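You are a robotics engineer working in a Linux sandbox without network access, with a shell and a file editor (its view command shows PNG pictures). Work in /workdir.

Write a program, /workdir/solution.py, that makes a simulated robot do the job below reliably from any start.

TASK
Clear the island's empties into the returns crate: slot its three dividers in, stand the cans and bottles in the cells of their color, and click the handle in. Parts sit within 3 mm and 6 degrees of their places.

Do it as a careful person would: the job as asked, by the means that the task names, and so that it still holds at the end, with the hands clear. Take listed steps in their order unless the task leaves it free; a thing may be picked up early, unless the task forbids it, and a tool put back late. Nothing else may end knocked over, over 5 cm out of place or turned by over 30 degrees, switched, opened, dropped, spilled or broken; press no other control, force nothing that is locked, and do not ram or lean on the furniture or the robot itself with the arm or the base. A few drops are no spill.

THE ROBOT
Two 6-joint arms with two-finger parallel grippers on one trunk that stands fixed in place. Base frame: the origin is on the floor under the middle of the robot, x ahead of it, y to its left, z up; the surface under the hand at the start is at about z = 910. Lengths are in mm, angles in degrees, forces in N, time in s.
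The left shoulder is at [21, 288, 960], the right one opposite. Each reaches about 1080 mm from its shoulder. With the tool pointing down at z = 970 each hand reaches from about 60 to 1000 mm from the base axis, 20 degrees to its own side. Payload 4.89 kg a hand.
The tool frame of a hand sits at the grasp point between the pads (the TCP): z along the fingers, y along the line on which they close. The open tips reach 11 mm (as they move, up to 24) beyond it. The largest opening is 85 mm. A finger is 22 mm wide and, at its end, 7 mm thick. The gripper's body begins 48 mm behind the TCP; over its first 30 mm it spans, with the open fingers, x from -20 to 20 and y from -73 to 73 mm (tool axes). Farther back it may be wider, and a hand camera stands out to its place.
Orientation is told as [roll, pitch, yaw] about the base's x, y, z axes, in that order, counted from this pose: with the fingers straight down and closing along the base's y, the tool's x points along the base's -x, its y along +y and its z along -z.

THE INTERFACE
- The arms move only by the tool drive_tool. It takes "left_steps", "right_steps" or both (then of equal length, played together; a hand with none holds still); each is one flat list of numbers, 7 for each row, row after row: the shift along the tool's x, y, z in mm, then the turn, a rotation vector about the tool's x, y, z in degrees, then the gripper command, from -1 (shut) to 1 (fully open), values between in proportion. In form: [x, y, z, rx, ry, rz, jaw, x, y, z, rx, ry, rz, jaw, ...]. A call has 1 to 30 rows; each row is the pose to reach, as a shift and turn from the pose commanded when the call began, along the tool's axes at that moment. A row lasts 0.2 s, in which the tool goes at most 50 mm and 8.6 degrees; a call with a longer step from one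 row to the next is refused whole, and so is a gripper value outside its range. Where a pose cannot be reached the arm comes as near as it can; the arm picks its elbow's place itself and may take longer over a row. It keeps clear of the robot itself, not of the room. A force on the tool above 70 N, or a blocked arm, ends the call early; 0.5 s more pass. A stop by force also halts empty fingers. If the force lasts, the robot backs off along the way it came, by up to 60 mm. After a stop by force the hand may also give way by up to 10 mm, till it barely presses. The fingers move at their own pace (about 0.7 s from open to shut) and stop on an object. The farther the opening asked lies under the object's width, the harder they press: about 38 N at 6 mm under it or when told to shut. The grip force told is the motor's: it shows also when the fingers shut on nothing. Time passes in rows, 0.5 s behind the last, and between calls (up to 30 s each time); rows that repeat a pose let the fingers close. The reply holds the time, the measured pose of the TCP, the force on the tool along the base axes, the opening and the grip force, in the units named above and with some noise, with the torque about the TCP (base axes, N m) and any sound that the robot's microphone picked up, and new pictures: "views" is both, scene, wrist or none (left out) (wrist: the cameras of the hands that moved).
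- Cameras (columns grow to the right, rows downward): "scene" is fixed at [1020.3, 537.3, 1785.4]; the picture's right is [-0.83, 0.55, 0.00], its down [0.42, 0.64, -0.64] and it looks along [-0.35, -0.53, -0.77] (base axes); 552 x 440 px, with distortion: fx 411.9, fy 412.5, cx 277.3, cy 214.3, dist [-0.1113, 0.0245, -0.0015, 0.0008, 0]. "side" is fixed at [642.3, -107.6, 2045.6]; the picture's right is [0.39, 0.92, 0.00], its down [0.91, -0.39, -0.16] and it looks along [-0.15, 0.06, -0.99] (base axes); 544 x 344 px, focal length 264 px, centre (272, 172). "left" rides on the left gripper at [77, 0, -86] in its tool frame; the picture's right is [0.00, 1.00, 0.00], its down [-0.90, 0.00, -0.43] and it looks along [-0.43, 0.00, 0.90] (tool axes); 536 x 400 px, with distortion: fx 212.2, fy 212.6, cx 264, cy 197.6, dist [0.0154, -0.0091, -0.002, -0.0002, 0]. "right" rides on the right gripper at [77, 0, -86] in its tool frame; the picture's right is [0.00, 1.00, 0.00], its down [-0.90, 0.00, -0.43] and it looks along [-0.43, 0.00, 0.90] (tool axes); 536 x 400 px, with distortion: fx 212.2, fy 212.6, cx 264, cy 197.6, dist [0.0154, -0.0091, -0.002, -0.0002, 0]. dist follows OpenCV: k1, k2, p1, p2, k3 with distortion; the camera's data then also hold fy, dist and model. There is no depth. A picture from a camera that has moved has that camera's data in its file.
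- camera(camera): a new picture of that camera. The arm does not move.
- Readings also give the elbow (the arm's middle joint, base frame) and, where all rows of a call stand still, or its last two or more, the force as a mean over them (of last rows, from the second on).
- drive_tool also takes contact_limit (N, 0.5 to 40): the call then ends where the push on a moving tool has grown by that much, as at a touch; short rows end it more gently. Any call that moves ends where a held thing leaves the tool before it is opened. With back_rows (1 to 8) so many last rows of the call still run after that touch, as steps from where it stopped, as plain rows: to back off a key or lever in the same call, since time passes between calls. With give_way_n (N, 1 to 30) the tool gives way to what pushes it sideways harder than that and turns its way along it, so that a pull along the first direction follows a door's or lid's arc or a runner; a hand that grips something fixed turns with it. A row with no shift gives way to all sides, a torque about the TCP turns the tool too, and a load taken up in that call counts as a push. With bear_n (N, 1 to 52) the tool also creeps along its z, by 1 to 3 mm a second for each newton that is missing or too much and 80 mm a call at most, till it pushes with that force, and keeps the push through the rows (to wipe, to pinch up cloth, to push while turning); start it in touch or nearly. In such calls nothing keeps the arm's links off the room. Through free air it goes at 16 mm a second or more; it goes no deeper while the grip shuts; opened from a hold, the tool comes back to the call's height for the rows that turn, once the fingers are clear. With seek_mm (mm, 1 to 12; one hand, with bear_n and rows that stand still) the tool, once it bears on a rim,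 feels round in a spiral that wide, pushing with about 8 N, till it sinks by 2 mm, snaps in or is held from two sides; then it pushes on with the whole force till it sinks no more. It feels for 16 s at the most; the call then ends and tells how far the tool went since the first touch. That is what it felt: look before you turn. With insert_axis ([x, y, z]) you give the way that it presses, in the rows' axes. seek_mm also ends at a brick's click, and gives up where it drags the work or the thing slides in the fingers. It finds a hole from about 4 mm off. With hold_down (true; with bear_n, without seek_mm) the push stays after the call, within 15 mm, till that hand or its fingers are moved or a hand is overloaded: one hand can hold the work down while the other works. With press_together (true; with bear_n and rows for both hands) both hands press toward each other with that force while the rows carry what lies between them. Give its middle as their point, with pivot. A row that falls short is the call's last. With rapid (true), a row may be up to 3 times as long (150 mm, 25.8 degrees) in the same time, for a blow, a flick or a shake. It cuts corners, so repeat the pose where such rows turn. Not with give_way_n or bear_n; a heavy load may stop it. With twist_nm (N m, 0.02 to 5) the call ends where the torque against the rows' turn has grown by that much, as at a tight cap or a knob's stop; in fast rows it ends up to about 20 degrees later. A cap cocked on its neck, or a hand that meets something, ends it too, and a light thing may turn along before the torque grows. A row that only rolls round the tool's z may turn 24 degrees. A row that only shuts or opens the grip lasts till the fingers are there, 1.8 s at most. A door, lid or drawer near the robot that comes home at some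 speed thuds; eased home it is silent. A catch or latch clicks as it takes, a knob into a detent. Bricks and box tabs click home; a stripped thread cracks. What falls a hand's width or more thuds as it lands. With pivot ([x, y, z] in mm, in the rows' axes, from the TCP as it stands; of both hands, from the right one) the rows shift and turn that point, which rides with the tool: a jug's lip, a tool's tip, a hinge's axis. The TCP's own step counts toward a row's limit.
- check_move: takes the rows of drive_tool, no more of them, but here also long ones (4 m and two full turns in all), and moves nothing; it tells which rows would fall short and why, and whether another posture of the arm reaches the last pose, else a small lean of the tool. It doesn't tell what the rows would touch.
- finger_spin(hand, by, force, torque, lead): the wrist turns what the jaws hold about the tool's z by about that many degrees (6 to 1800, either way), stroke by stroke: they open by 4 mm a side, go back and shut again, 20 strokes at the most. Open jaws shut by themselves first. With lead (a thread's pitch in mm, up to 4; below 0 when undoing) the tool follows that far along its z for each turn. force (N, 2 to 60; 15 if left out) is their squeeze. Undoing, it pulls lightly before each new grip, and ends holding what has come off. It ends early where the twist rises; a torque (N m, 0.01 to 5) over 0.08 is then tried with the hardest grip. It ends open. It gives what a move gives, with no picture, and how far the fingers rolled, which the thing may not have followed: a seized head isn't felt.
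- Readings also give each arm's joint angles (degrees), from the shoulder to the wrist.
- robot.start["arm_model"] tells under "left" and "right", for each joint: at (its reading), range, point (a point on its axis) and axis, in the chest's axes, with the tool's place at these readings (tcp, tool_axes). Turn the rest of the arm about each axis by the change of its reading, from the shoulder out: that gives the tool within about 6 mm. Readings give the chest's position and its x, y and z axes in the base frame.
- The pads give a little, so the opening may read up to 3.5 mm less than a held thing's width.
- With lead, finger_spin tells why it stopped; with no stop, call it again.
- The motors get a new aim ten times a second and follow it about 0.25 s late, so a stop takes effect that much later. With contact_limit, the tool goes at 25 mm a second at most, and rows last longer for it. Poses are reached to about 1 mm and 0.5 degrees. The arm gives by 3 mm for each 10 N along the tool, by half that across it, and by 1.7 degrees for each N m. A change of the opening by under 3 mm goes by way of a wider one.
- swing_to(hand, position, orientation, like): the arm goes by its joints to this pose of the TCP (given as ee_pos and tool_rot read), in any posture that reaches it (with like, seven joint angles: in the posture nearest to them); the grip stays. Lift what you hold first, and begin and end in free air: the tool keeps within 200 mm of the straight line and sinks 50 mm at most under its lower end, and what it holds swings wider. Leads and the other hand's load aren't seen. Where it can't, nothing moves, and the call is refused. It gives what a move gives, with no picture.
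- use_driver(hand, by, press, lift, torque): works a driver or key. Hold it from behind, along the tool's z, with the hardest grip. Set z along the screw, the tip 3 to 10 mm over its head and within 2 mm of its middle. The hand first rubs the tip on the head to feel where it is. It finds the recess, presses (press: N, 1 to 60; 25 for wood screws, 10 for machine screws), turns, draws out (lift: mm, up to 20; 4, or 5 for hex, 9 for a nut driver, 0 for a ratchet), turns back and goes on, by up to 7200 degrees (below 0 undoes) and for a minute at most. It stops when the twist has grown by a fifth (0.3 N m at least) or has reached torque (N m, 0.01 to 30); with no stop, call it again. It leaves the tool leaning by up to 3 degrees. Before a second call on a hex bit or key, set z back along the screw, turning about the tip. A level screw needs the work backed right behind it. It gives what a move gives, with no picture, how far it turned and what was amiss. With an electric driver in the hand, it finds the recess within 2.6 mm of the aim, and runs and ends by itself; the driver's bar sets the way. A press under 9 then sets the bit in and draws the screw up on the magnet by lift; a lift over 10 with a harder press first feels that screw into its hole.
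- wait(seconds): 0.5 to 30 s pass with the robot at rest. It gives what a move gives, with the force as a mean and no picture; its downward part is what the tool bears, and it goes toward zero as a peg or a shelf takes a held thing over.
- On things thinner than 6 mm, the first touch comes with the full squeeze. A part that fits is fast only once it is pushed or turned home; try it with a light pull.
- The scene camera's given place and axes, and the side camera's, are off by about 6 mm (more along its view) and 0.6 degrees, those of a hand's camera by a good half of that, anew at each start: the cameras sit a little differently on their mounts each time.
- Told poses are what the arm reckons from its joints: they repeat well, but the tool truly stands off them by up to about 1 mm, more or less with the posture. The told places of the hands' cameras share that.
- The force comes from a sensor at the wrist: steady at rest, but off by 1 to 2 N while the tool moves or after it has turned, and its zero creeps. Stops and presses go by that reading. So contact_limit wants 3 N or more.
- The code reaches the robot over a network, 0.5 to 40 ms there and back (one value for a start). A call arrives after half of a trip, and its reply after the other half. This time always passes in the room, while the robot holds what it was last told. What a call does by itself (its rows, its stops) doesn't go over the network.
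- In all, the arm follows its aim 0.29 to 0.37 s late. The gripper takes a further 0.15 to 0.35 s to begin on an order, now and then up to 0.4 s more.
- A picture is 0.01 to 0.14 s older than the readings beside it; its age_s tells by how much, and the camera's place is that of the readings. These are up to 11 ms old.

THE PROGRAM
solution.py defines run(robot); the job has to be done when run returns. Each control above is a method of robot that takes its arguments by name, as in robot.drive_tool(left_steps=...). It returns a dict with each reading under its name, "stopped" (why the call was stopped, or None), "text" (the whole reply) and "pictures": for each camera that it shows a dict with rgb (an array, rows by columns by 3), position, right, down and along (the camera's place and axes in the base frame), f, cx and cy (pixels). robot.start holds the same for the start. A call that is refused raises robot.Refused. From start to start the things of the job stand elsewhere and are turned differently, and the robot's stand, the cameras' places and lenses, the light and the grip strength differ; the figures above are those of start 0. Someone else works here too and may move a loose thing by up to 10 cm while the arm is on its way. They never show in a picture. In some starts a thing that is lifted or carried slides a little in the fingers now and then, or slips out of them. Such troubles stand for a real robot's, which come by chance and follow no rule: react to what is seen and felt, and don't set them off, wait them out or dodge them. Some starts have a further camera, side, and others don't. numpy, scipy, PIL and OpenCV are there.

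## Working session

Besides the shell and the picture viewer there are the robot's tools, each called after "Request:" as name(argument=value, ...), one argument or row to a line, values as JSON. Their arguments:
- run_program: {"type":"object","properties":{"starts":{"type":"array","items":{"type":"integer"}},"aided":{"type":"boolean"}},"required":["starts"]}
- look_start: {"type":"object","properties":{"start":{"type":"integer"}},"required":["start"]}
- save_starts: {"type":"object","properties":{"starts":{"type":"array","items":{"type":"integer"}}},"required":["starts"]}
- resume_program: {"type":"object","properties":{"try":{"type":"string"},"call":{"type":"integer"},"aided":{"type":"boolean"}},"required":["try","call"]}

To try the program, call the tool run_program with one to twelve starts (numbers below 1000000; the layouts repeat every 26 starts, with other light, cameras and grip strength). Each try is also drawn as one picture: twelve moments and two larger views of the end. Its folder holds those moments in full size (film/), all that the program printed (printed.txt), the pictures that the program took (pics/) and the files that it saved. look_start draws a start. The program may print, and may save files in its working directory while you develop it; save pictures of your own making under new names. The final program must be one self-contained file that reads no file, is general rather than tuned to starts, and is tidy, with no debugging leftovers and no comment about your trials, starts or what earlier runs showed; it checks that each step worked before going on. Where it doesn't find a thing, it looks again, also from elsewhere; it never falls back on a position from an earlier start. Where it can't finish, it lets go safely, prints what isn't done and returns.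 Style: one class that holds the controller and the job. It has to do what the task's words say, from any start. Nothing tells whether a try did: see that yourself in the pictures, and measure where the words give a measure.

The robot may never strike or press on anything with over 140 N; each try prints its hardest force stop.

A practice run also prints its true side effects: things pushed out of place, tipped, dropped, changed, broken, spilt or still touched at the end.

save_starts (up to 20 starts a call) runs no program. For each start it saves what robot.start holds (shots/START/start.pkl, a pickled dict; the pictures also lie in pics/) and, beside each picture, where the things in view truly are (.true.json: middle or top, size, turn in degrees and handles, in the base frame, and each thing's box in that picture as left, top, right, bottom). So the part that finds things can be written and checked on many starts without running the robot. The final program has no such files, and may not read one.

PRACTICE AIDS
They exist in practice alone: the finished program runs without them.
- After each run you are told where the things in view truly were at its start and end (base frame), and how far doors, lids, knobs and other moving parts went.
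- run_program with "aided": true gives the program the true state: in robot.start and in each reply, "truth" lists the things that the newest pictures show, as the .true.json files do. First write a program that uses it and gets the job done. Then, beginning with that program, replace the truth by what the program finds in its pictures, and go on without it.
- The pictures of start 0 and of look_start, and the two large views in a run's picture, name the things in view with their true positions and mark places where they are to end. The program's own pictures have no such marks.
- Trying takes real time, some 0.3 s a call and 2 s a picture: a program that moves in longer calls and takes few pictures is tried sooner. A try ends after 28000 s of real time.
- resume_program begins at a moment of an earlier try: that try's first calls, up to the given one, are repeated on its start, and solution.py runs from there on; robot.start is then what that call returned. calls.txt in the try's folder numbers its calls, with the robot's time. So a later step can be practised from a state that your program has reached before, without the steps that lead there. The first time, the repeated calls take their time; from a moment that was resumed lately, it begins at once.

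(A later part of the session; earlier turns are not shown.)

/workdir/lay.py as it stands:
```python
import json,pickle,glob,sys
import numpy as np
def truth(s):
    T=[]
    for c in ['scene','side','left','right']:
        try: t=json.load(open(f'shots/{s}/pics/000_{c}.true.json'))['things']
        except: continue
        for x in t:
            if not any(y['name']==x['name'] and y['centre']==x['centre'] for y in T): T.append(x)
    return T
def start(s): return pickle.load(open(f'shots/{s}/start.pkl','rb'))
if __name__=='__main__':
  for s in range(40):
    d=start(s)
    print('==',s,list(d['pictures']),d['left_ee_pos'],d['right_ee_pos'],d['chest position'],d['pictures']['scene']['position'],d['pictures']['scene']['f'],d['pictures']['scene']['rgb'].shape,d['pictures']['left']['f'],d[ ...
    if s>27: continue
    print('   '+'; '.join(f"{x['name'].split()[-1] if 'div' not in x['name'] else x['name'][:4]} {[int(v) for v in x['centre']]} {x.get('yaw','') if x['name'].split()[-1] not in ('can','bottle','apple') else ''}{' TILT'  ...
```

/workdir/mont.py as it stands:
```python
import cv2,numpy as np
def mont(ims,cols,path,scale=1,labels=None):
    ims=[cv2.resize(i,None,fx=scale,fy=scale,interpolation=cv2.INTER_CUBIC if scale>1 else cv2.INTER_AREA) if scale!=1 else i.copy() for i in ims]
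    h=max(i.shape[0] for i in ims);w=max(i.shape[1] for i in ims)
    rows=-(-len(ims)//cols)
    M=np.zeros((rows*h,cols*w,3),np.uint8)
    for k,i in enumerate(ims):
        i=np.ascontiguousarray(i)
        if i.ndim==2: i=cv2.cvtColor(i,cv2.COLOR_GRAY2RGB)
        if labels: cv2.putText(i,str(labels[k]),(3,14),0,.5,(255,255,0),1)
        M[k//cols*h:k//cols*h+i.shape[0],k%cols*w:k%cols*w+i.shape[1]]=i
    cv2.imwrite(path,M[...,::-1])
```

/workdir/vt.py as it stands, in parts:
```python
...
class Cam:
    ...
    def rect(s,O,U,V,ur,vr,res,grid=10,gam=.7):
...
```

```bash
cd /workdir; grep . runs/006*/printed.txt | sed "s/\.0\b//g; s/  */ /g" | cut -c1-330
```

```text
long right tilt -10 t 0
 t2.4 l err [ 45.2 -127.6 -44.1] [-0.2 0. -0.5] F [0.5, 0.1, 0.6] [-0.02, 0.09, 0.01] gap 85.3 0 {'the left upper arm leant on something, up to 50 N': '', 'stopped in row 6 (left hand)': 'the arm was blocked (upper arm on something outside); the commanded pose is now the measured one'}
 t5 r err [ 1. 0.2 -0.5] [ 0. -0.1 -0.1] F [-0.2, -0.7, -0.4] [0.1, -0.06, 0.02] gap 23.7 0 {'the left upper arm leant on something, up to 32 N': ''}
 t8.1 r err [-0.3 0.3 -1.1] [-0.2 0.2 0.2] F [-0.3, 1.8, -1.6] [-0.24, -0.05, 0.01] gap 23.7 0 {'the left upper arm leant on something, up to 42 N': ''}
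 t9.1 r err [ 0.2 -0.6 0.6] [ 0.4 -0.2 0.1] F [-0.6, 1.8, -1.6] [-0.24, -0.07, -0.01] gap 23.7 0 {'the left upper arm leant on something, up to 35 N': ''}
 pre long off [-0. 0. 0.] 0 tilt 0 
 t10.3 r err [ 0.2 0.4 -0. ] [-0.1 0. -0.4] F [0, 1.8, -1.3] [-0.22, -0.01, 0.01] gap 23.7 0.1 {'the left upper arm leant on something, up to 34 N': ''}
 t12.8 r down err [-0.5 -0.3 0.1] [0. 0. 0.1] F [-0.2, 0, 0.2] [0, -0.01, -0.01] gap 23.7 0.1 {'the left upper arm leant on something, up to 33 N': ''}
 t14.4 r shut err [ 0.2 0.2 -0.3] [-0. -0.1 0. ] F [-0.3, 0.2, 0.2] [-0.04, -0.02, -0.01] gap 4.8 41 {'the left upper arm leant on something, up to 32 N': ''}
 t15.8 r lift err [-0.2 -0.5 0.1] [ 0. -0. -0.] F [-0.1, -0.4, -0.8] [0.04, -0.02, -0.04] gap 4.8 41 {'the left upper arm leant on something, up to 32 N': ''}
 lifted long off [ 0.5 -0.1 -0.1] 0 tilt 0 
 t24.2 r err [0.8 0.5 0.5] [ 0. 0.4 -0.2] F [0.6, -4.6, 1.7] [0.48, 0.08, 0.03] gap 4.8 40.9 {'the left upper arm leant on something, up to 39 N': ''}
 t27 r err [-0.2 -0. -0.6] [-0.1 -0.2 0.1] F [0.8, -5.2, 1.6] [0.54, 0.15, 0.11] gap 4.8 40.5 {'the left upper arm leant on something, up to 43 N': ''}
 t28 r err [ 0.9 -0.1 0.3] [ 0. -0.2 0.1] F [0.8, -5, 2.3] [0.49, 0.16, 0.1] gap 4.8 41 {'the left upper arm leant on something, up to 32 N': ''}
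 hover long off [ 1.2 -0.6 0.7] -0.1 tilt 0 
 hoverscene long off [-0. 0. 0.] -0 tilt 0 
 t29 r err [-0.6 -0.1 -0.4] [0.2 0.2 0.1] F [0.7, -5.2, 1.4] [0.56, 0.13, 0.1] gap 4.8 40.4 {'the left upper arm leant on something, up to 31 N': ''}
 t32.4 r in err [0. 0.2 0.5] [-0.2 -0.1 0.1] F [-0.7, 2.8, 0.4] [-0.02, -0.03, -0.06] gap 4.8 41.1 {'the left upper arm leant on something, up to 37 N': ''}
 t36.2 r in err [ 0.1 -0. 0.5] [ 0. -0.1 -0. ] F [0.5, -0.8, 1.5] [0.07, 0.05, -0.01] gap 4.8 41.2 {'the left upper arm leant on something, up to 32 N': ''}
 in crate off [-1. 0.1 0. ] 0 tilt 0 
 in long off [ 1. -0.2 0.5] 0 tilt 0 
 t38.4 r press err [-0.1 0.9 10.4] [ 0. -0.3 -0.1] F [-1.7, 2.5, 19.1] [-0.15, 0.07, -0.06] gap 4.8 41.3 {'the left upper arm leant on something, up to 27 N': ''}
 t40.2 r open err [ 0.1 0.2 -0.4] [-0. -0. 0.1] F [-0.2, -0.7, -0.1] [0.11, -0.03, -0.03] gap 16.8 0.1 {'the left upper arm leant on something, up to 29 N': ''}
 t42.2 r err [ 0.3 -1.3 -10.5] [-0.1 0.5 -0. ] F [-0.1, -0.4, 0.1] [0.04, -0.01, -0.03] gap 16.8 0.1 {'the left upper arm leant on something, up to 32 N': ''}
 done long off [0. 0. 1.] 0 tilt 0 
short right tilt 0 t 42.2
 t44.7 l err [ 44.6 -127.2 -43.8] [-0.2 0. -0.4] F [0.1, -0.2, 0.4] [0.03, 0.02, 0] gap 85.3 0.2 {'the left upper arm leant on something, up to 83 N': '', 'stopped in row 2 (left hand)': 'the arm was blocked (upper arm on something outside); the commanded pose is now the measured one'}
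 t46.1 r err [ 0.4 -0.2 0.3] [-0.1 -0.1 -0. ] F [-0.2, 0, 0] [0.01, -0.04, -0.02] gap 23.9 0 {'the left upper arm leant on something, up to 37 N': ''}
 t52 r err [-0.4 -1. -0.9] [0.2 0.2 0.1] F [-0.8, 4.5, -2.2] [-0.56, -0.13, -0.08] gap 23.9 0 {'the left upper arm leant on something, up to 33 N': ''}
 t53 r err [0.1 0.9 0.2] [0.1 0.1 0. ] F [-0.8, 3.9, -1.7] [-0.43, -0.16, -0.07] gap 23.9 0 {'the left upper arm leant on something, up to 24 N': ''}
 pre short off [ 0. -0. 0.] 0 tilt 0 
 t54.2 r err [ 0.3 0. -0.6] [-0.5 -0.2 0. ] F [-0.4, 4.2, -1.4] [-0.48, -0.08, -0.05] gap 23.9 0 {'the left upper arm leant on something, up to 24 N': ''}
 t56.6 r down err [ 0.3 -0.3 0.9] [0.1 0.1 0. ] F [-0.6, 0.4, 0.2] [-0.04, -0.1, 0] gap 23.9 0.1 {'the left upper arm leant on something, up to 22 N': ''}
 t58.6 r shut err [-0.4 -0.1 -0.8] [-0. -0. -0.] F [-0.8, -0.2, 0] [0.04, -0.2, -0.02] gap 4.8 41.5 {'the left upper arm leant on something, up to 20 N': ''}
 t60 r lift err [-0.7 -0.4 0.7] [-0. -0. -0.] F [-0.6, -0.2, -0.7] [0.01, -0.11, -0.02] gap 4.8 40.5 {'the left upper arm leant on something, up to 24 N': ''}
 lifted short off [ 0.3 0.4 -0.7] 0 tilt 0 
 t67.4 r err [1.1 0.7 0.8] [ 0.4 -0.1 0. ] F [-0.7, -2, 0.3] [0.21, -0.08, 0.01] gap 4.8 40.8 {'the left upper arm leant on something, up to 39 N': ''}
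 t68.4 r err [ 0.4 -0.4 0.1] [-0. 0.1 0. ] F [-0.6, -2.1, 0.3] [0.26, -0.08, 0] gap 4.8 40.6 {'the left upper arm leant on something, up to 26 N': ''}
 hover short off [-0.4 -0.2 -0. ] 0 tilt 0 
 t69.3 r err [-0.4 0.1 -0.3] [-0. 0.1 0. ] F [-0.8, -1.9, 0.2] [0.22, -0.09, -0.01] gap 4.8 40.9 {'the left upper arm leant on something, up to 23 N': ''}
 t73.9 r in err [-0.2 -0.5 1.4] [-0.1 -0.2 -0.1] F [-0.1, 0.8, 3] [0.04, 0.12, 0.01] gap 4.8 40.9 {'the left upper arm leant on something, up to 25 N': ''}
 in short off [ 0.1 0. -0.5] 0.1 tilt 0 
 t76.1 r press err [ 0.2 -0.3 10.8] [-0.1 -0.3 -0.1] F [-4.3, -2.2, 25.2] [-0.04, 0.29, -0.04] gap 4.8 41 {'the left upper arm leant on something, up to 19 N': ''}
 t77.9 r open err [ 0.2 0.3 -0.6] [-0.1 -0. 0.1] F [0.1, 0.2, -0.3] [-0.03, 0.01, -0.01] gap 16.8 0.1 {'the left upper arm leant on something, up to 24 N': ''}
 t79.9 r err [ 0.5 -0.3 -12.1] [0.2 0.5 0. ] F [0.1, -0.4, -0.6] [0.07, 0.01, -0.02] gap 16.8 0 {'the left upper arm leant on something, up to 25 N': ''}
 done short off [-0.9 0.6 1. ] -0 tilt 0 
short right tilt -10 t 79.9
 t81.9 l err [ 44.8 -128.8 -44.5] [-0.2 0.1 -0.4] F [0.5, 0.8, 0] [-0.13, 0.07, 0.01] gap 85.3 0.1 {'the left upper arm leant on something, up to 77 N': '', 'stopped in row 2 (left hand)': 'the arm was blocked (upper arm on something outside); the commanded pose is now the measured one'}
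 t83.1 r err [-0.2 0. 0.1] [ 0. -0. -0.] F [-0.1, 0.6, -0.3] [-0.1, -0.03, 0.01] gap 23.9 0.1 {'the left upper arm leant on something, up to 22 N': ''}
 t87.5 r err [-0.4 -0.8 0.8] [0.1 0.1 0.1] F [1.5, -2.4, 0.6] [0.25, 0.24, 0.08] gap 23.9 0 {'the left upper arm leant on something, up to 17 N': ''}
 t88.5 r err [-0.2 0.3 -0.1] [-0.1 0.1 0.2] F [1.2, -2.9, 0.9] [0.31, 0.19, 0.07] gap 23.9 0 {'the left upper arm leant on something, up to 13 N': ''}
 pre short off [-0. 0. 0.] 0 tilt 0 
 t89.7 r err [ 0.4 0.2 -0.3] [-0.1 0.1 -0.3] F [0.7, -3, 0.9] [0.32, 0.12, 0.08] gap 23.9 0.1 {'the left upper arm leant on something, up to 16 N': ''}
 t92.1 r down err [ 0.8 0.1 -0.1] [ 0.2 -0.4 -0.3] F [0.2, 0.2, -0.5] [-0.01, 0.03, -0.01] gap 23.9 0 {'the left upper arm leant on something, up to 16 N': ''}
 t93.7 r shut err [-0.3 0. 0.2] [ 0. 0. -0.] F [0.1, -0.2, -0.4] [0.06, 0.03, 0] gap 4.8 40.7 {'the left upper arm leant on something, up to 12 N': ''}
 t95 r lift err [-0.2 -0. -0.4] [-0. -0.1 -0. ] F [0.4, 0.3, -1] [-0.03, 0.05, 0.01] gap 4.8 40.9 {'the left upper arm leant on something, up to 15 N': ''}
 lifted short off [ 0. -0.1 -0.6] 0 tilt 0 
 t102.9 r err [-0.5 0.6 -0.6] [-0.2 0.1 -0.1] F [-0.8, 5, -2.6] [-0.57, -0.13, -0.05] gap 4.8 41 {'the left upper arm leant on something, up to 16 N': ''}
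 t106.9 r err [-1.1 0.2 0. ] [0.2 0. 0.3] F [-1.1, 6.6, -2.5] [-0.76, -0.25, -0.26] gap 4.8 40.3 {'the left upper arm leant on something, up to 20 N': ''}
 t107.9 r err [ 0.8 -0.8 0. ] [-0.3 0.2 -0.3] F [-1.3, 6, -2.9] [-0.68, -0.27, -0.22] gap 4.8 41.3 {'the left upper arm leant on something, up to 13 N': ''}
 hover short off [0.7 0.3 0.1] 0.3 tilt 1 
 t108.9 r err [-0.2 0.6 0. ] [0.2 0.1 0.3] F [-0.9, 6.5, -3.2] [-0.73, -0.23, -0.24] gap 4.8 41.1 {'the left upper arm leant on something, up to 16 N': ''}
 t113.7 r in err [ 0.1 -0.4 0.9] [ 0.2 -0.2 -0.2] F [-0.8, 0, 2.4] [0, -0.18, 0.01] gap 4.8 40.9 {'the left upper arm leant on something, up to 13 N': ''}
 in short off [ 0.1 0. -0.1] 0.2 tilt 0 
 t115.9 r press err [ 0.1 0.1 10.7] [-0.1 -0.3 -0.2] F [-0.7, -1.6, 21.5] [-0.18, 0.12, -0.04] gap 4.8 41.6 {'the left upper arm leant on something, up to 7 N': ''}
 t118.1 r open err [-0.5 -0.1 0.4] [ 0. -0. 0.] F [0.5, -0.2, -0.1] [0.03, 0.07, -0.01] gap 16.8 0.1 {'the left upper arm leant on something, up to 12 N': ''}
 t120.1 r err [ 0.3 0.3 -12. ] [ 0. -0. 0.] F [0.6, 0.1, -0.2] [-0.01, 0.08, 0] gap 16.8 0 {'the left upper arm leant on something, up to 15 N': ''}
 done short off [1. 0.4 1. ] -0 tilt 0 
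green left tilt 0 t 120.1
 t129.5 r err [ 2.8 -0.7 2.1] [-0.1 0.3 0.3] F [0.9, -3.4, 0.8] [0.38, 0.15, 0.02] gap 16.8 0.1 {'the left upper arm leant on something, up to 24 N': ''}
 t132 r err [ -2.4 142.1 -34.8] [ 0.7 -0.4 0. ] F [0.9, -3.4, 1.2] [0.38, 0.13, 0.03] gap 16.8 0.1 {'the right upper arm leant on something, up to 60 N': '', 'stopped in row 11 (right hand)': 'the arm was blocked (upper arm on something outside); the commanded pose is now the measured one'}
 t135.5 l err [ 0.3 -0.1 0. ] [ 0. -0. 0.] F [0.5, 0.3, 0.2] [-0.04, 0.08, 0] gap 85.3 0.1 {'the right upper arm leant on something, up to 72 N': '', 'stopped in row 2 (right hand)': 'the arm was blocked (upper arm on something outside); the commanded pose is now the measured one'}
 t136.5 l err [ 39.7 380.6 152. ] [ -0.2 0.2 140.7] F [0.2, 0, -0.1] [0.01, 0.04, 0.01] gap 85.3 0.1 {'the right upper arm leant on something, up to 75 N': '', 'stopped in row 3 (right hand)': 'the arm was blocked (upper arm on something outside); the commanded pose is now the measured one'}
 t137.6 l err [ 36.1 354.7 168.9] [ -0.2 0.2 131.4] F [0.3, 0.1, -0.8] [0, 0.02, -0.02] gap 85.3 0.1 {'the right upper arm leant on something, up to 71 N': '', 'stopped in row 3 (right hand)': 'the arm was blocked (upper arm on something outside); the commanded pose is now the measured one'}
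green left tilt 0 t 137.6
 t139.9 r err [ -3.2 143.1 -32.7] [ 0.6 -0.7 0. ] F [0.4, -3.6, 1] [0.42, 0.07, 0.03] gap 16.8 0 {'the right upper arm leant on something, up to 109 N': '', 'stopped in row 2 (right hand)': 'the arm was blocked (upper arm on something outside); the commanded pose is now the measured one'}
 t140.9 l err [ 0. 0. -0.1] [ 0. -0. 0.] F [0, 0.4, 0.1] [-0.05, -0.02, -0.01] gap 85.3 0 {'the right upper arm leant on something, up to 59 N': ''}
 t143.7 l err [-0.9 0.2 -0.5] [-0.1 -0. 0.1] F [0.2, 0.6, -0.6] [-0.08, 0, 0.01] gap 85.3 0.1 {'the right upper arm leant on something, up to 61 N': ''}
 t144.7 l err [-0.2 -0.5 0.2] [-0.1 -0. 0.1] F [-0.1, 1.1, -0.2] [-0.16, -0.03, 0] gap 85.3 0.1 {'the right upper arm leant on something, up to 51 N': ''}
 pre green off [ 0. -0. 0.] 0 tilt 0 
 t145.9 l err [0.6 0.2 0.1] [-0. 0.4 -0.4] F [0, 1.2, 0.2] [-0.18, -0.02, 0.01] gap 85.3 0.1 {'the right upper arm leant on something, up to 53 N': ''}
 t148.5 l down err [0.1 0.4 0.1] [ 0.3 -0.3 0.1] F [0.1, -0.5, -0.2] [0.08, 0.01, -0.01] gap 85.3 0 {'the right upper arm leant on something, up to 54 N': ''}
 t151.1 l shut err [-0.5 0. 1.6] [ 0. 0. -0.] F [-0.6, 0.7, 4.4] [0.04, 0.05, -0.02] gap 47.2 34.3 {'the right upper arm leant on something, up to 52 N': '', 'heard': 'crack'}
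 t152.5 l lift err [ 0.1 0.5 -2. ] [ 0.1 -0.1 0. ] F [0, -0.4, -0.8] [0.07, -0.01, -0.03] gap 45.2 35.1 {'the right upper arm leant on something, up to 50 N': ''}
 lifted green off [-0.8 0.5 -0. ] -0 tilt 0 
 t160.7 l err [ 1. -0.3 0.2] [-0.1 -0.1 0. ] F [0.8, -2.8, 1.8] [0.42, 0.26, 0.01] gap 45.2 35.8 {'the right upper arm leant on something, up to 58 N': ''}
 t161.7 l err [0.1 0.3 0.4] [ 0. -0.1 -0.1] F [0.4, -2.2, 1.8] [0.33, 0.21, 0.01] gap 45.2 35.6 {'the right upper arm leant on something, up to 59 N': ''}
 t162.6 l err [0.2 0. 0. ] [0.1 0.3 0. ] F [1.4, -2.4, 1.6] [0.36, 0.36, 0.01] gap 45.2 35.2 {'the right upper arm leant on something, up to 49 N': ''}
 hover green off [ 1.5 -1.1 -2. ] -0 tilt 0 
 t163.6 l err [-0.4 -0.1 -0. ] [-0.1 -0.2 0. ] F [1, -2.8, 1.6] [0.41, 0.29, 0] gap 45.2 35.1 {'the right upper arm leant on something, up to 49 N': ''}
 t168.4 l in err [-0.2 0. 1.4] [0.1 0.2 0. ] F [0, -0.7, 4.9] [0, 0.13, 0] gap 45.2 35.3 {'the right upper arm leant on something, up to 49 N': ''}
 t170.2 l open err [ 0.2 0. -0.2] [ 0.1 -0.1 -0. ] F [0.2, -0.1, 0.3] [0.02, 0.04, -0.01] gap 77.1 0 {'the right upper arm leant on something, up to 45 N': ''}
 t172.2 l err [-0.5 0.1 -1.5] [-0.4 0.3 0. ] F [0.5, -0.3, -0.1] [0.05, 0.05, -0.03] gap 77.1 0 {'the right upper arm leant on something, up to 47 N': ''}
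 done green off [-0.1 -0.5 1. ] 0 tilt 0 
red right tilt 15 t 172.2
 t177.7 l err [ 72.7 -105.1 -41.4] [-0.1 -0.9 40.4] F [-2.1, -0.3, 0.8] [0, -0.39, 0.11] gap 77.1 0.2 {'the left upper arm leant on something, up to 296 N': '', 'stopped in row 15 (left hand)': 'the arm was blocked (upper arm on something outside); the commanded pose is now the measured one'}
 t179.5 r err [ 2.9 1.6 -0.8] [-0.1 0.1 0.1] F [0.7, -3.3, 1.5] [0.37, 0.13, 0.03] gap 85.3 0.1 {'the left upper arm leant on something, up to 214 N': '', 'stopped in row 1 (left hand)': 'the arm was blocked (upper arm on something outside); the commanded pose is now the measured one'}
 t180.3 r err [-411.7 -232.3 172.6] [ -1.8 14. -19.7] F [1.5, -3.3, 0.7] [0.35, 0.23, 0.03] gap 85.3 0.2 {'the left upper arm leant on something, up to 140 N': '', 'stopped in row 2 (left hand)': 'the arm was blocked (upper arm on something outside); the commanded pose is now the measured one'}
 t184.4 r err [-4.4 -0.9 -0.8] [-0.3 0.4 0.1] F [0.2, -2.2, 1.9] [0.22, 0.11, 0.11] gap 85.3 0 {'the left upper arm leant on something, up to 78 N': '', 'stopped in row 16 (left hand)': 'the arm was blocked (upper arm on something outside); the commanded pose is now the measured one'}
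red left tilt 15 t 184.4
 t185.8 r err [ 412.7 376.7 -234.7] [ 2.4 -14.4 19.8] F [0.2, -2.3, 2.2] [0.24, 0.07, 0.1] gap 85.3 0.5 {'the left upper arm leant on something, up to 107 N': '', 'stopped in row 2 (left hand)': 'the arm was blocked (upper arm on something outside); the commanded pose is now the measured one'}
 t186.9 l err [ 0.3 -0.1 -0.1] [-0. -0.1 -0.1] F [-0.3, 1.4, -0.6] [-0.19, -0.12, -0.02] gap 85.3 0.1 {'the left upper arm leant on something, up to 53 N': ''}
 t191 l err [-0.5 0.2 -0.8] [0.2 0.1 0.3] F [-1, 2.8, -1.3] [-0.37, -0.36, -0.1] gap 85.3 0.1 {'the left upper arm leant on something, up to 49 N': ''}
 pre red off [0. 0. 0.] -0 tilt 0 
 t195.6 l down err [ 0.4 -0. -0.7] [0.2 0.2 0.3] F [0.1, 0.1, 0.1] [0.01, 0.02, -0.01] gap 85.3 0.1 
 t197.9 l shut err [-0.7 -0.2 3.5] [-0. -0.4 -0. ] F [-0.7, -0.3, 5.5] [0.03, -0.02, 0.02] gap 46.1 36.5 {'heard': 'crack'}
 t199.3 l lift err [ 0.4 -0.1 -2.6] [ 0.2 0.4 -0. ] F [-0.2, -0.9, -1.4] [0.08, -0.04, 0.03] gap 39.6 37.7 
 lifted red off [-1.1 0.8 -1.4] -0 tilt 0 
 hover red off [ 0.2 0.5 -4.2] -0 tilt 0 !!!! 
 t210.6 l in err [-0.3 0.3 1.1] [ 0.1 0.3 -0.1] F [-0.4, 0.3, 3.2] [-0.03, 0.01, 0.03] gap 37.2 35.2 
 t212.4 l open err [-0.2 0.2 -1.3] [-0. -0.2 0.1] F [-0.2, 0.2, 0.2] [-0.02, -0.02, 0.03] gap 77.6 0.1 
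 done red off [0.9 0.5 1. ] 0 tilt 0 
bottle left tilt 0 t 214.4
 t220.6 r err [121. 110.1 -70.4] [ 0.2 -4.4 6. ] F [1, -3.3, 0.7] [0.37, 0.15, 0.06] gap 85.3 0 {'the right upper arm leant on something, up to 42 N': '', 'stopped in row 15 (right hand)': 'the arm was blocked; the commanded pose is now the measured one'}
 t222.8 l err [-0.3 0. -0.4] [ 0. -0. -0.] F [0, 0.1, 0.2] [-0.02, 0.02, 0.03] gap 59.6 0.2 {'the right upper arm leant on something, up to 31 N': ''}
 t227.5 l err [ 0.4 -0.1 -0.1] [ 0.2 -0.2 0.3] F [1.2, -0.6, 0.4] [0.07, 0.28, 0.03] gap 59.6 0 {'the right upper arm leant on something, up to 46 N': ''}
 t228.5 l err [0.3 0.3 0.5] [-0.3 0. -0.3] F [1.2, -0.3, 0.6] [0.02, 0.27, 0.03] gap 59.6 0 {'the right upper arm leant on something, up to 31 N': ''}
 pre bottle off [0. 0. 0.] -0 tilt 0 
 t229.7 l err [ 0.1 0.5 -0.3] [-0.2 0.5 -0.3] F [1.5, -0.7, 0.9] [0.07, 0.32, 0.03] gap 59.6 0.2 {'the right upper arm leant on something, up to 32 N': ''}
 t232.1 l down err [ 0.3 0.2 -0.2] [ 0.2 -0.2 0.2] F [-0.4, -0.1, 0.1] [0, -0.07, 0.01] gap 59.6 0.1 {'the right upper arm leant on something, up to 36 N': ''}
 t233.7 l shut err [-0.1 -0.2 0. ] [-0. -0.1 -0. ] F [0, -0.1, 0] [0.01, -0.01, 0.01] gap 30 43.4 {'the right upper arm leant on something, up to 29 N': ''}
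 t235 l lift err [-0. 0. 0.7] [-0.1 0. -0. ] F [0.2, 0, -0.5] [0.01, 0.02, -0.01] gap 30 43.9 {'the right upper arm leant on something, up to 29 N': ''}
 lifted bottle off [-0. 0.2 0.3] 0 tilt 0 
 t238.3 l err [-0.9 0.1 0. ] [ 0.1 0.3 -0.1] F [0.2, -1.4, 0.9] [0.19, 0.07, 0] gap 30 43.2 {'the right upper arm leant on something, up to 38 N': ''}
 t239.3 l err [0.5 0.1 0.6] [-0. -0.2 0.4] F [0.2, -1.1, 0.6] [0.16, 0.08, 0] gap 30 44.1 {'the right upper arm leant on something, up to 27 N': ''}
 hover bottle off [-0.5 -1. 0.4] 0 tilt 1 
 t240.3 l err [-0.3 0.2 -0.2] [-0. -0.3 -0.1] F [0.5, -1.9, 0.8] [0.28, 0.11, 0.01] gap 30 43.6 {'the right upper arm leant on something, up to 26 N': ''}
 t245.1 l in err [-0.1 -0.4 0.7] [ 0.1 0.2 -0.1] F [-0.3, 0.5, 1.4] [-0.08, 0.03, 0] gap 30 44.1 {'the right upper arm leant on something, up to 28 N': ''}
 t246.4 l open err [ 0.1 -0.3 -0.7] [ 0. 0. -0.] F [-0.2, 0.5, 0.4] [-0.08, -0.02, 0] gap 41.6 0.1 {'the right upper arm leant on something, up to 24 N': ''}
 t248.4 l err [-0.1 0.2 -0.1] [ 0. 0. -0.] F [0.1, 0.3, -0.4] [-0.06, 0.03, 0] gap 41.6 0.1 {'the right upper arm leant on something, up to 27 N': ''}
 done bottle off [-1.8 0.5 1. ] 0 tilt 0 
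bottle left tilt 0 t 248.4
 t250 r err [116.1 108.6 -68.4] [ 0.3 -4.4 6. ] F [1.1, -2.9, 1.4] [0.34, 0.18, 0.06] gap 85.3 0 {'the right upper arm leant on something, up to 72 N': '', 'stopped in row 2 (right hand)': 'the arm was blocked (upper arm on something outside); the commanded pose is now the measured one'}
 t252.4 l err [ 0.8 -0.4 -0.5] [ 0. -0.1 -0. ] F [-0.6, 0.3, -0.1] [-0.04, -0.07, -0.01] gap 60.8 0.1 {'the right upper arm leant on something, up to 65 N': ''}
 t253.3 l err [289.7 230.7 -37.4] [ 0. 0. 158.8] F [-0.6, -0.5, -0.2] [0.06, -0.07, 0] gap 60.8 0.2 {'the right upper arm leant on something, up to 76 N': '', 'stopped in row 2 (right hand)': 'the arm was blocked (upper arm on something outside); the commanded pose is now the measured one'}
 t254.1 l err [289.5 230.8 -7.5] [ -0.1 0. 158. ] F [-0.9, 0, 0.1] [-0.01, -0.11, 0] gap 60.8 0.1 {'the right upper arm leant on something, up to 74 N': '', 'stopped in row 2 (right hand)': 'the arm was blocked (upper arm on something outside); the commanded pose is now the measured one'}
handle right tilt -30 t 254.1
 t255.1 l err [ 178.8 -261.5 -130.1] [-0. -0.1 60.9] F [0.1, 0.9, 0.2] [-0.14, 0.02, -0.01] gap 60.8 0 {'the right upper arm leant on something, up to 92 N': '', 'stopped in row 2 (right hand)': 'the arm was blocked (upper arm on something outside); the commanded pose is now the measured one'}
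 t257.1 r err [ 0.1 0.4 -0.3] [ 0. -0.1 0.1] F [0.9, -3.4, 1.3] [0.39, 0.15, 0.07] gap 34 0 {'the right upper arm leant on something, up to 59 N': ''}
 t262.2 r err [ 0.7 -2.1 -0.2] [ 0. 0.4 -0.2] F [2.7, -6.7, 1.9] [0.54, 0.34, 0.17] gap 34 0 {'the right upper arm leant on something, up to 44 N': ''}
 pre handle off [-0. 0. 0.] 0 tilt 0 
 t267.9 r down err [-0.6 0.4 0.6] [-0.2 -0. -0.1] F [0.2, 0, 0.1] [0.01, 0.02, 0.03] gap 34 0.2 
 t269.5 r shut err [0. 0. 0.3] [-0. -0. -0.] F [-0.3, 0.2, 1.1] [0.04, 0.02, 0.01] gap 12 43.7 
 t270.9 r lift err [ 0.8 0.3 -0.2] [-0. -0. -0.] F [0.1, -0.3, -0.5] [0.03, 0.01, 0] gap 12 43.9 
 lifted handle off [0.8 0.7 0.2] 0 tilt 0 
NO ROUTE [[ 49.6 207.1 107.2 28.1 50. 34.6 30.8]
 [ 69.1 154.4 115. 47.8 -23.9 2.9 -22.4]]
 hover handle off [-0.4 -0.2 -0.6] 0.1 tilt 0 
LOST no route [782.8 100.8 969.4]
ght_elbow: [382, -300.2, 1209.9]
chest position: [-0.1, 0.1, 960]
chest axes: [[1, 0, 0], [0, 1, 0], [0, 0, 1]]
hardest press of base, trunk or arm so far: 284 N
stops so far: 18
 lost handle off [0. 0. 0.] 0 tilt 0 
 lost handle off [0. 0. 0.] 0 tilt 0 
handle left tilt -10 t 274.4
 t280.2 r err [ 73.1 116.7 -57.3] [ 0.6 5.6 -14.6] F [-1.4, 2.2, -1.2] [-0.26, -0.2, 0] gap 12 43.3 {'the right upper arm leant on something, up to 47 N': '', 'stopped in row 25 (right hand)': 'the arm was blocked (upper arm on something outside); the commanded pose is now the measured one'}
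 t281.6 l err [-0.7 0.2 0.5] [-0. -0.1 0.1] F [-0.7, 0.1, 0.2] [-0.03, -0.1, -0.01] gap 33.6 0 {'the right upper arm leant on something, up to 24 N': ''}
 t287.2 l err [-0.3 0.1 -0.4] [ 0. 0. -0.1] F [-0.9, 3.8, -2.6] [-0.5, -0.25, -0.01] gap 33.6 0.1 {'the right upper arm leant on something, up to 49 N': ''}
 t288.2 l err [-0.2 -0. 0. ] [ 0. 0. -0.1] F [-0.6, 3.4, -2.5] [-0.43, -0.2, 0] gap 33.6 0 {'the right upper arm leant on something, up to 36 N': ''}
 pre crate off [-59.1 37.1 0. ] -28 tilt 0 !!!! 
 pre handle off [ 459.2 -386.6 271. ] 65 tilt 24 !!!! {'name': 'handle bar', 'centre': [471, -403, 1220], 'size': [264, 22, 18], 'yaw': 164, 'tilt': 24, 'foot_top_z': [1159, 1281]}
handle right tilt -10 t 288.2
 t292.5 l err [ 31.7 -128.8 4.4] [-0.3 0.3 -7.7] F [-0.6, 2.6, -1.3] [-0.36, -0.15, 0] gap 33.6 0.2 {'the left upper arm leant on something, up to 64 N': '', 'stopped in row 18 (left hand)': 'the arm was blocked (upper arm on something outside); the commanded pose is now the measured one'}
 t294.7 r err [ 1.4 0.8 -0.7] [ 0.1 -0.1 -0. ] F [-1.1, 2, -0.6] [-0.24, -0.16, 0] gap 33.6 0.1 {'the left upper arm leant on something, up to 50 N': '', 'heard': 'thud, thud'}
 t295.9 r err [ 0.7 0.1 -0.1] [ 0.1 -0.1 0.1] F [-1.4, 2.4, -0.7] [-0.3, -0.19, 0.01] gap 33.6 0 {'the left upper arm leant on something, up to 55 N': ''}
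 t296.9 r err [-0.2 -0.6 0.5] [ 0.1 0.1 -0. ] F [-1.5, 2.6, -1.3] [-0.32, -0.17, 0.03] gap 33.6 0 {'the left upper arm leant on something, up to 53 N': ''}
 pre handle off [ 285.3 2.7 -1211. ] 1 tilt 0 !!!! 
handle no plan
```

```bash
cd /workdir
cat > m4.py <<'E'
from vt import *
from lay import *
ims=[]
for s,c in ((1,'side'),(15,'side'),(15,'scene'),(19,'side')):
    ims.append(Cam(start(s)['pictures'][c]).rect([0,0,910],[0,1,0],[1,0,0],(-700,1200),(-100,1400),2.5,100))
mont(ims,2,'v/a.jpg')
E
python3 m4.py
```

```text
(no output)
```

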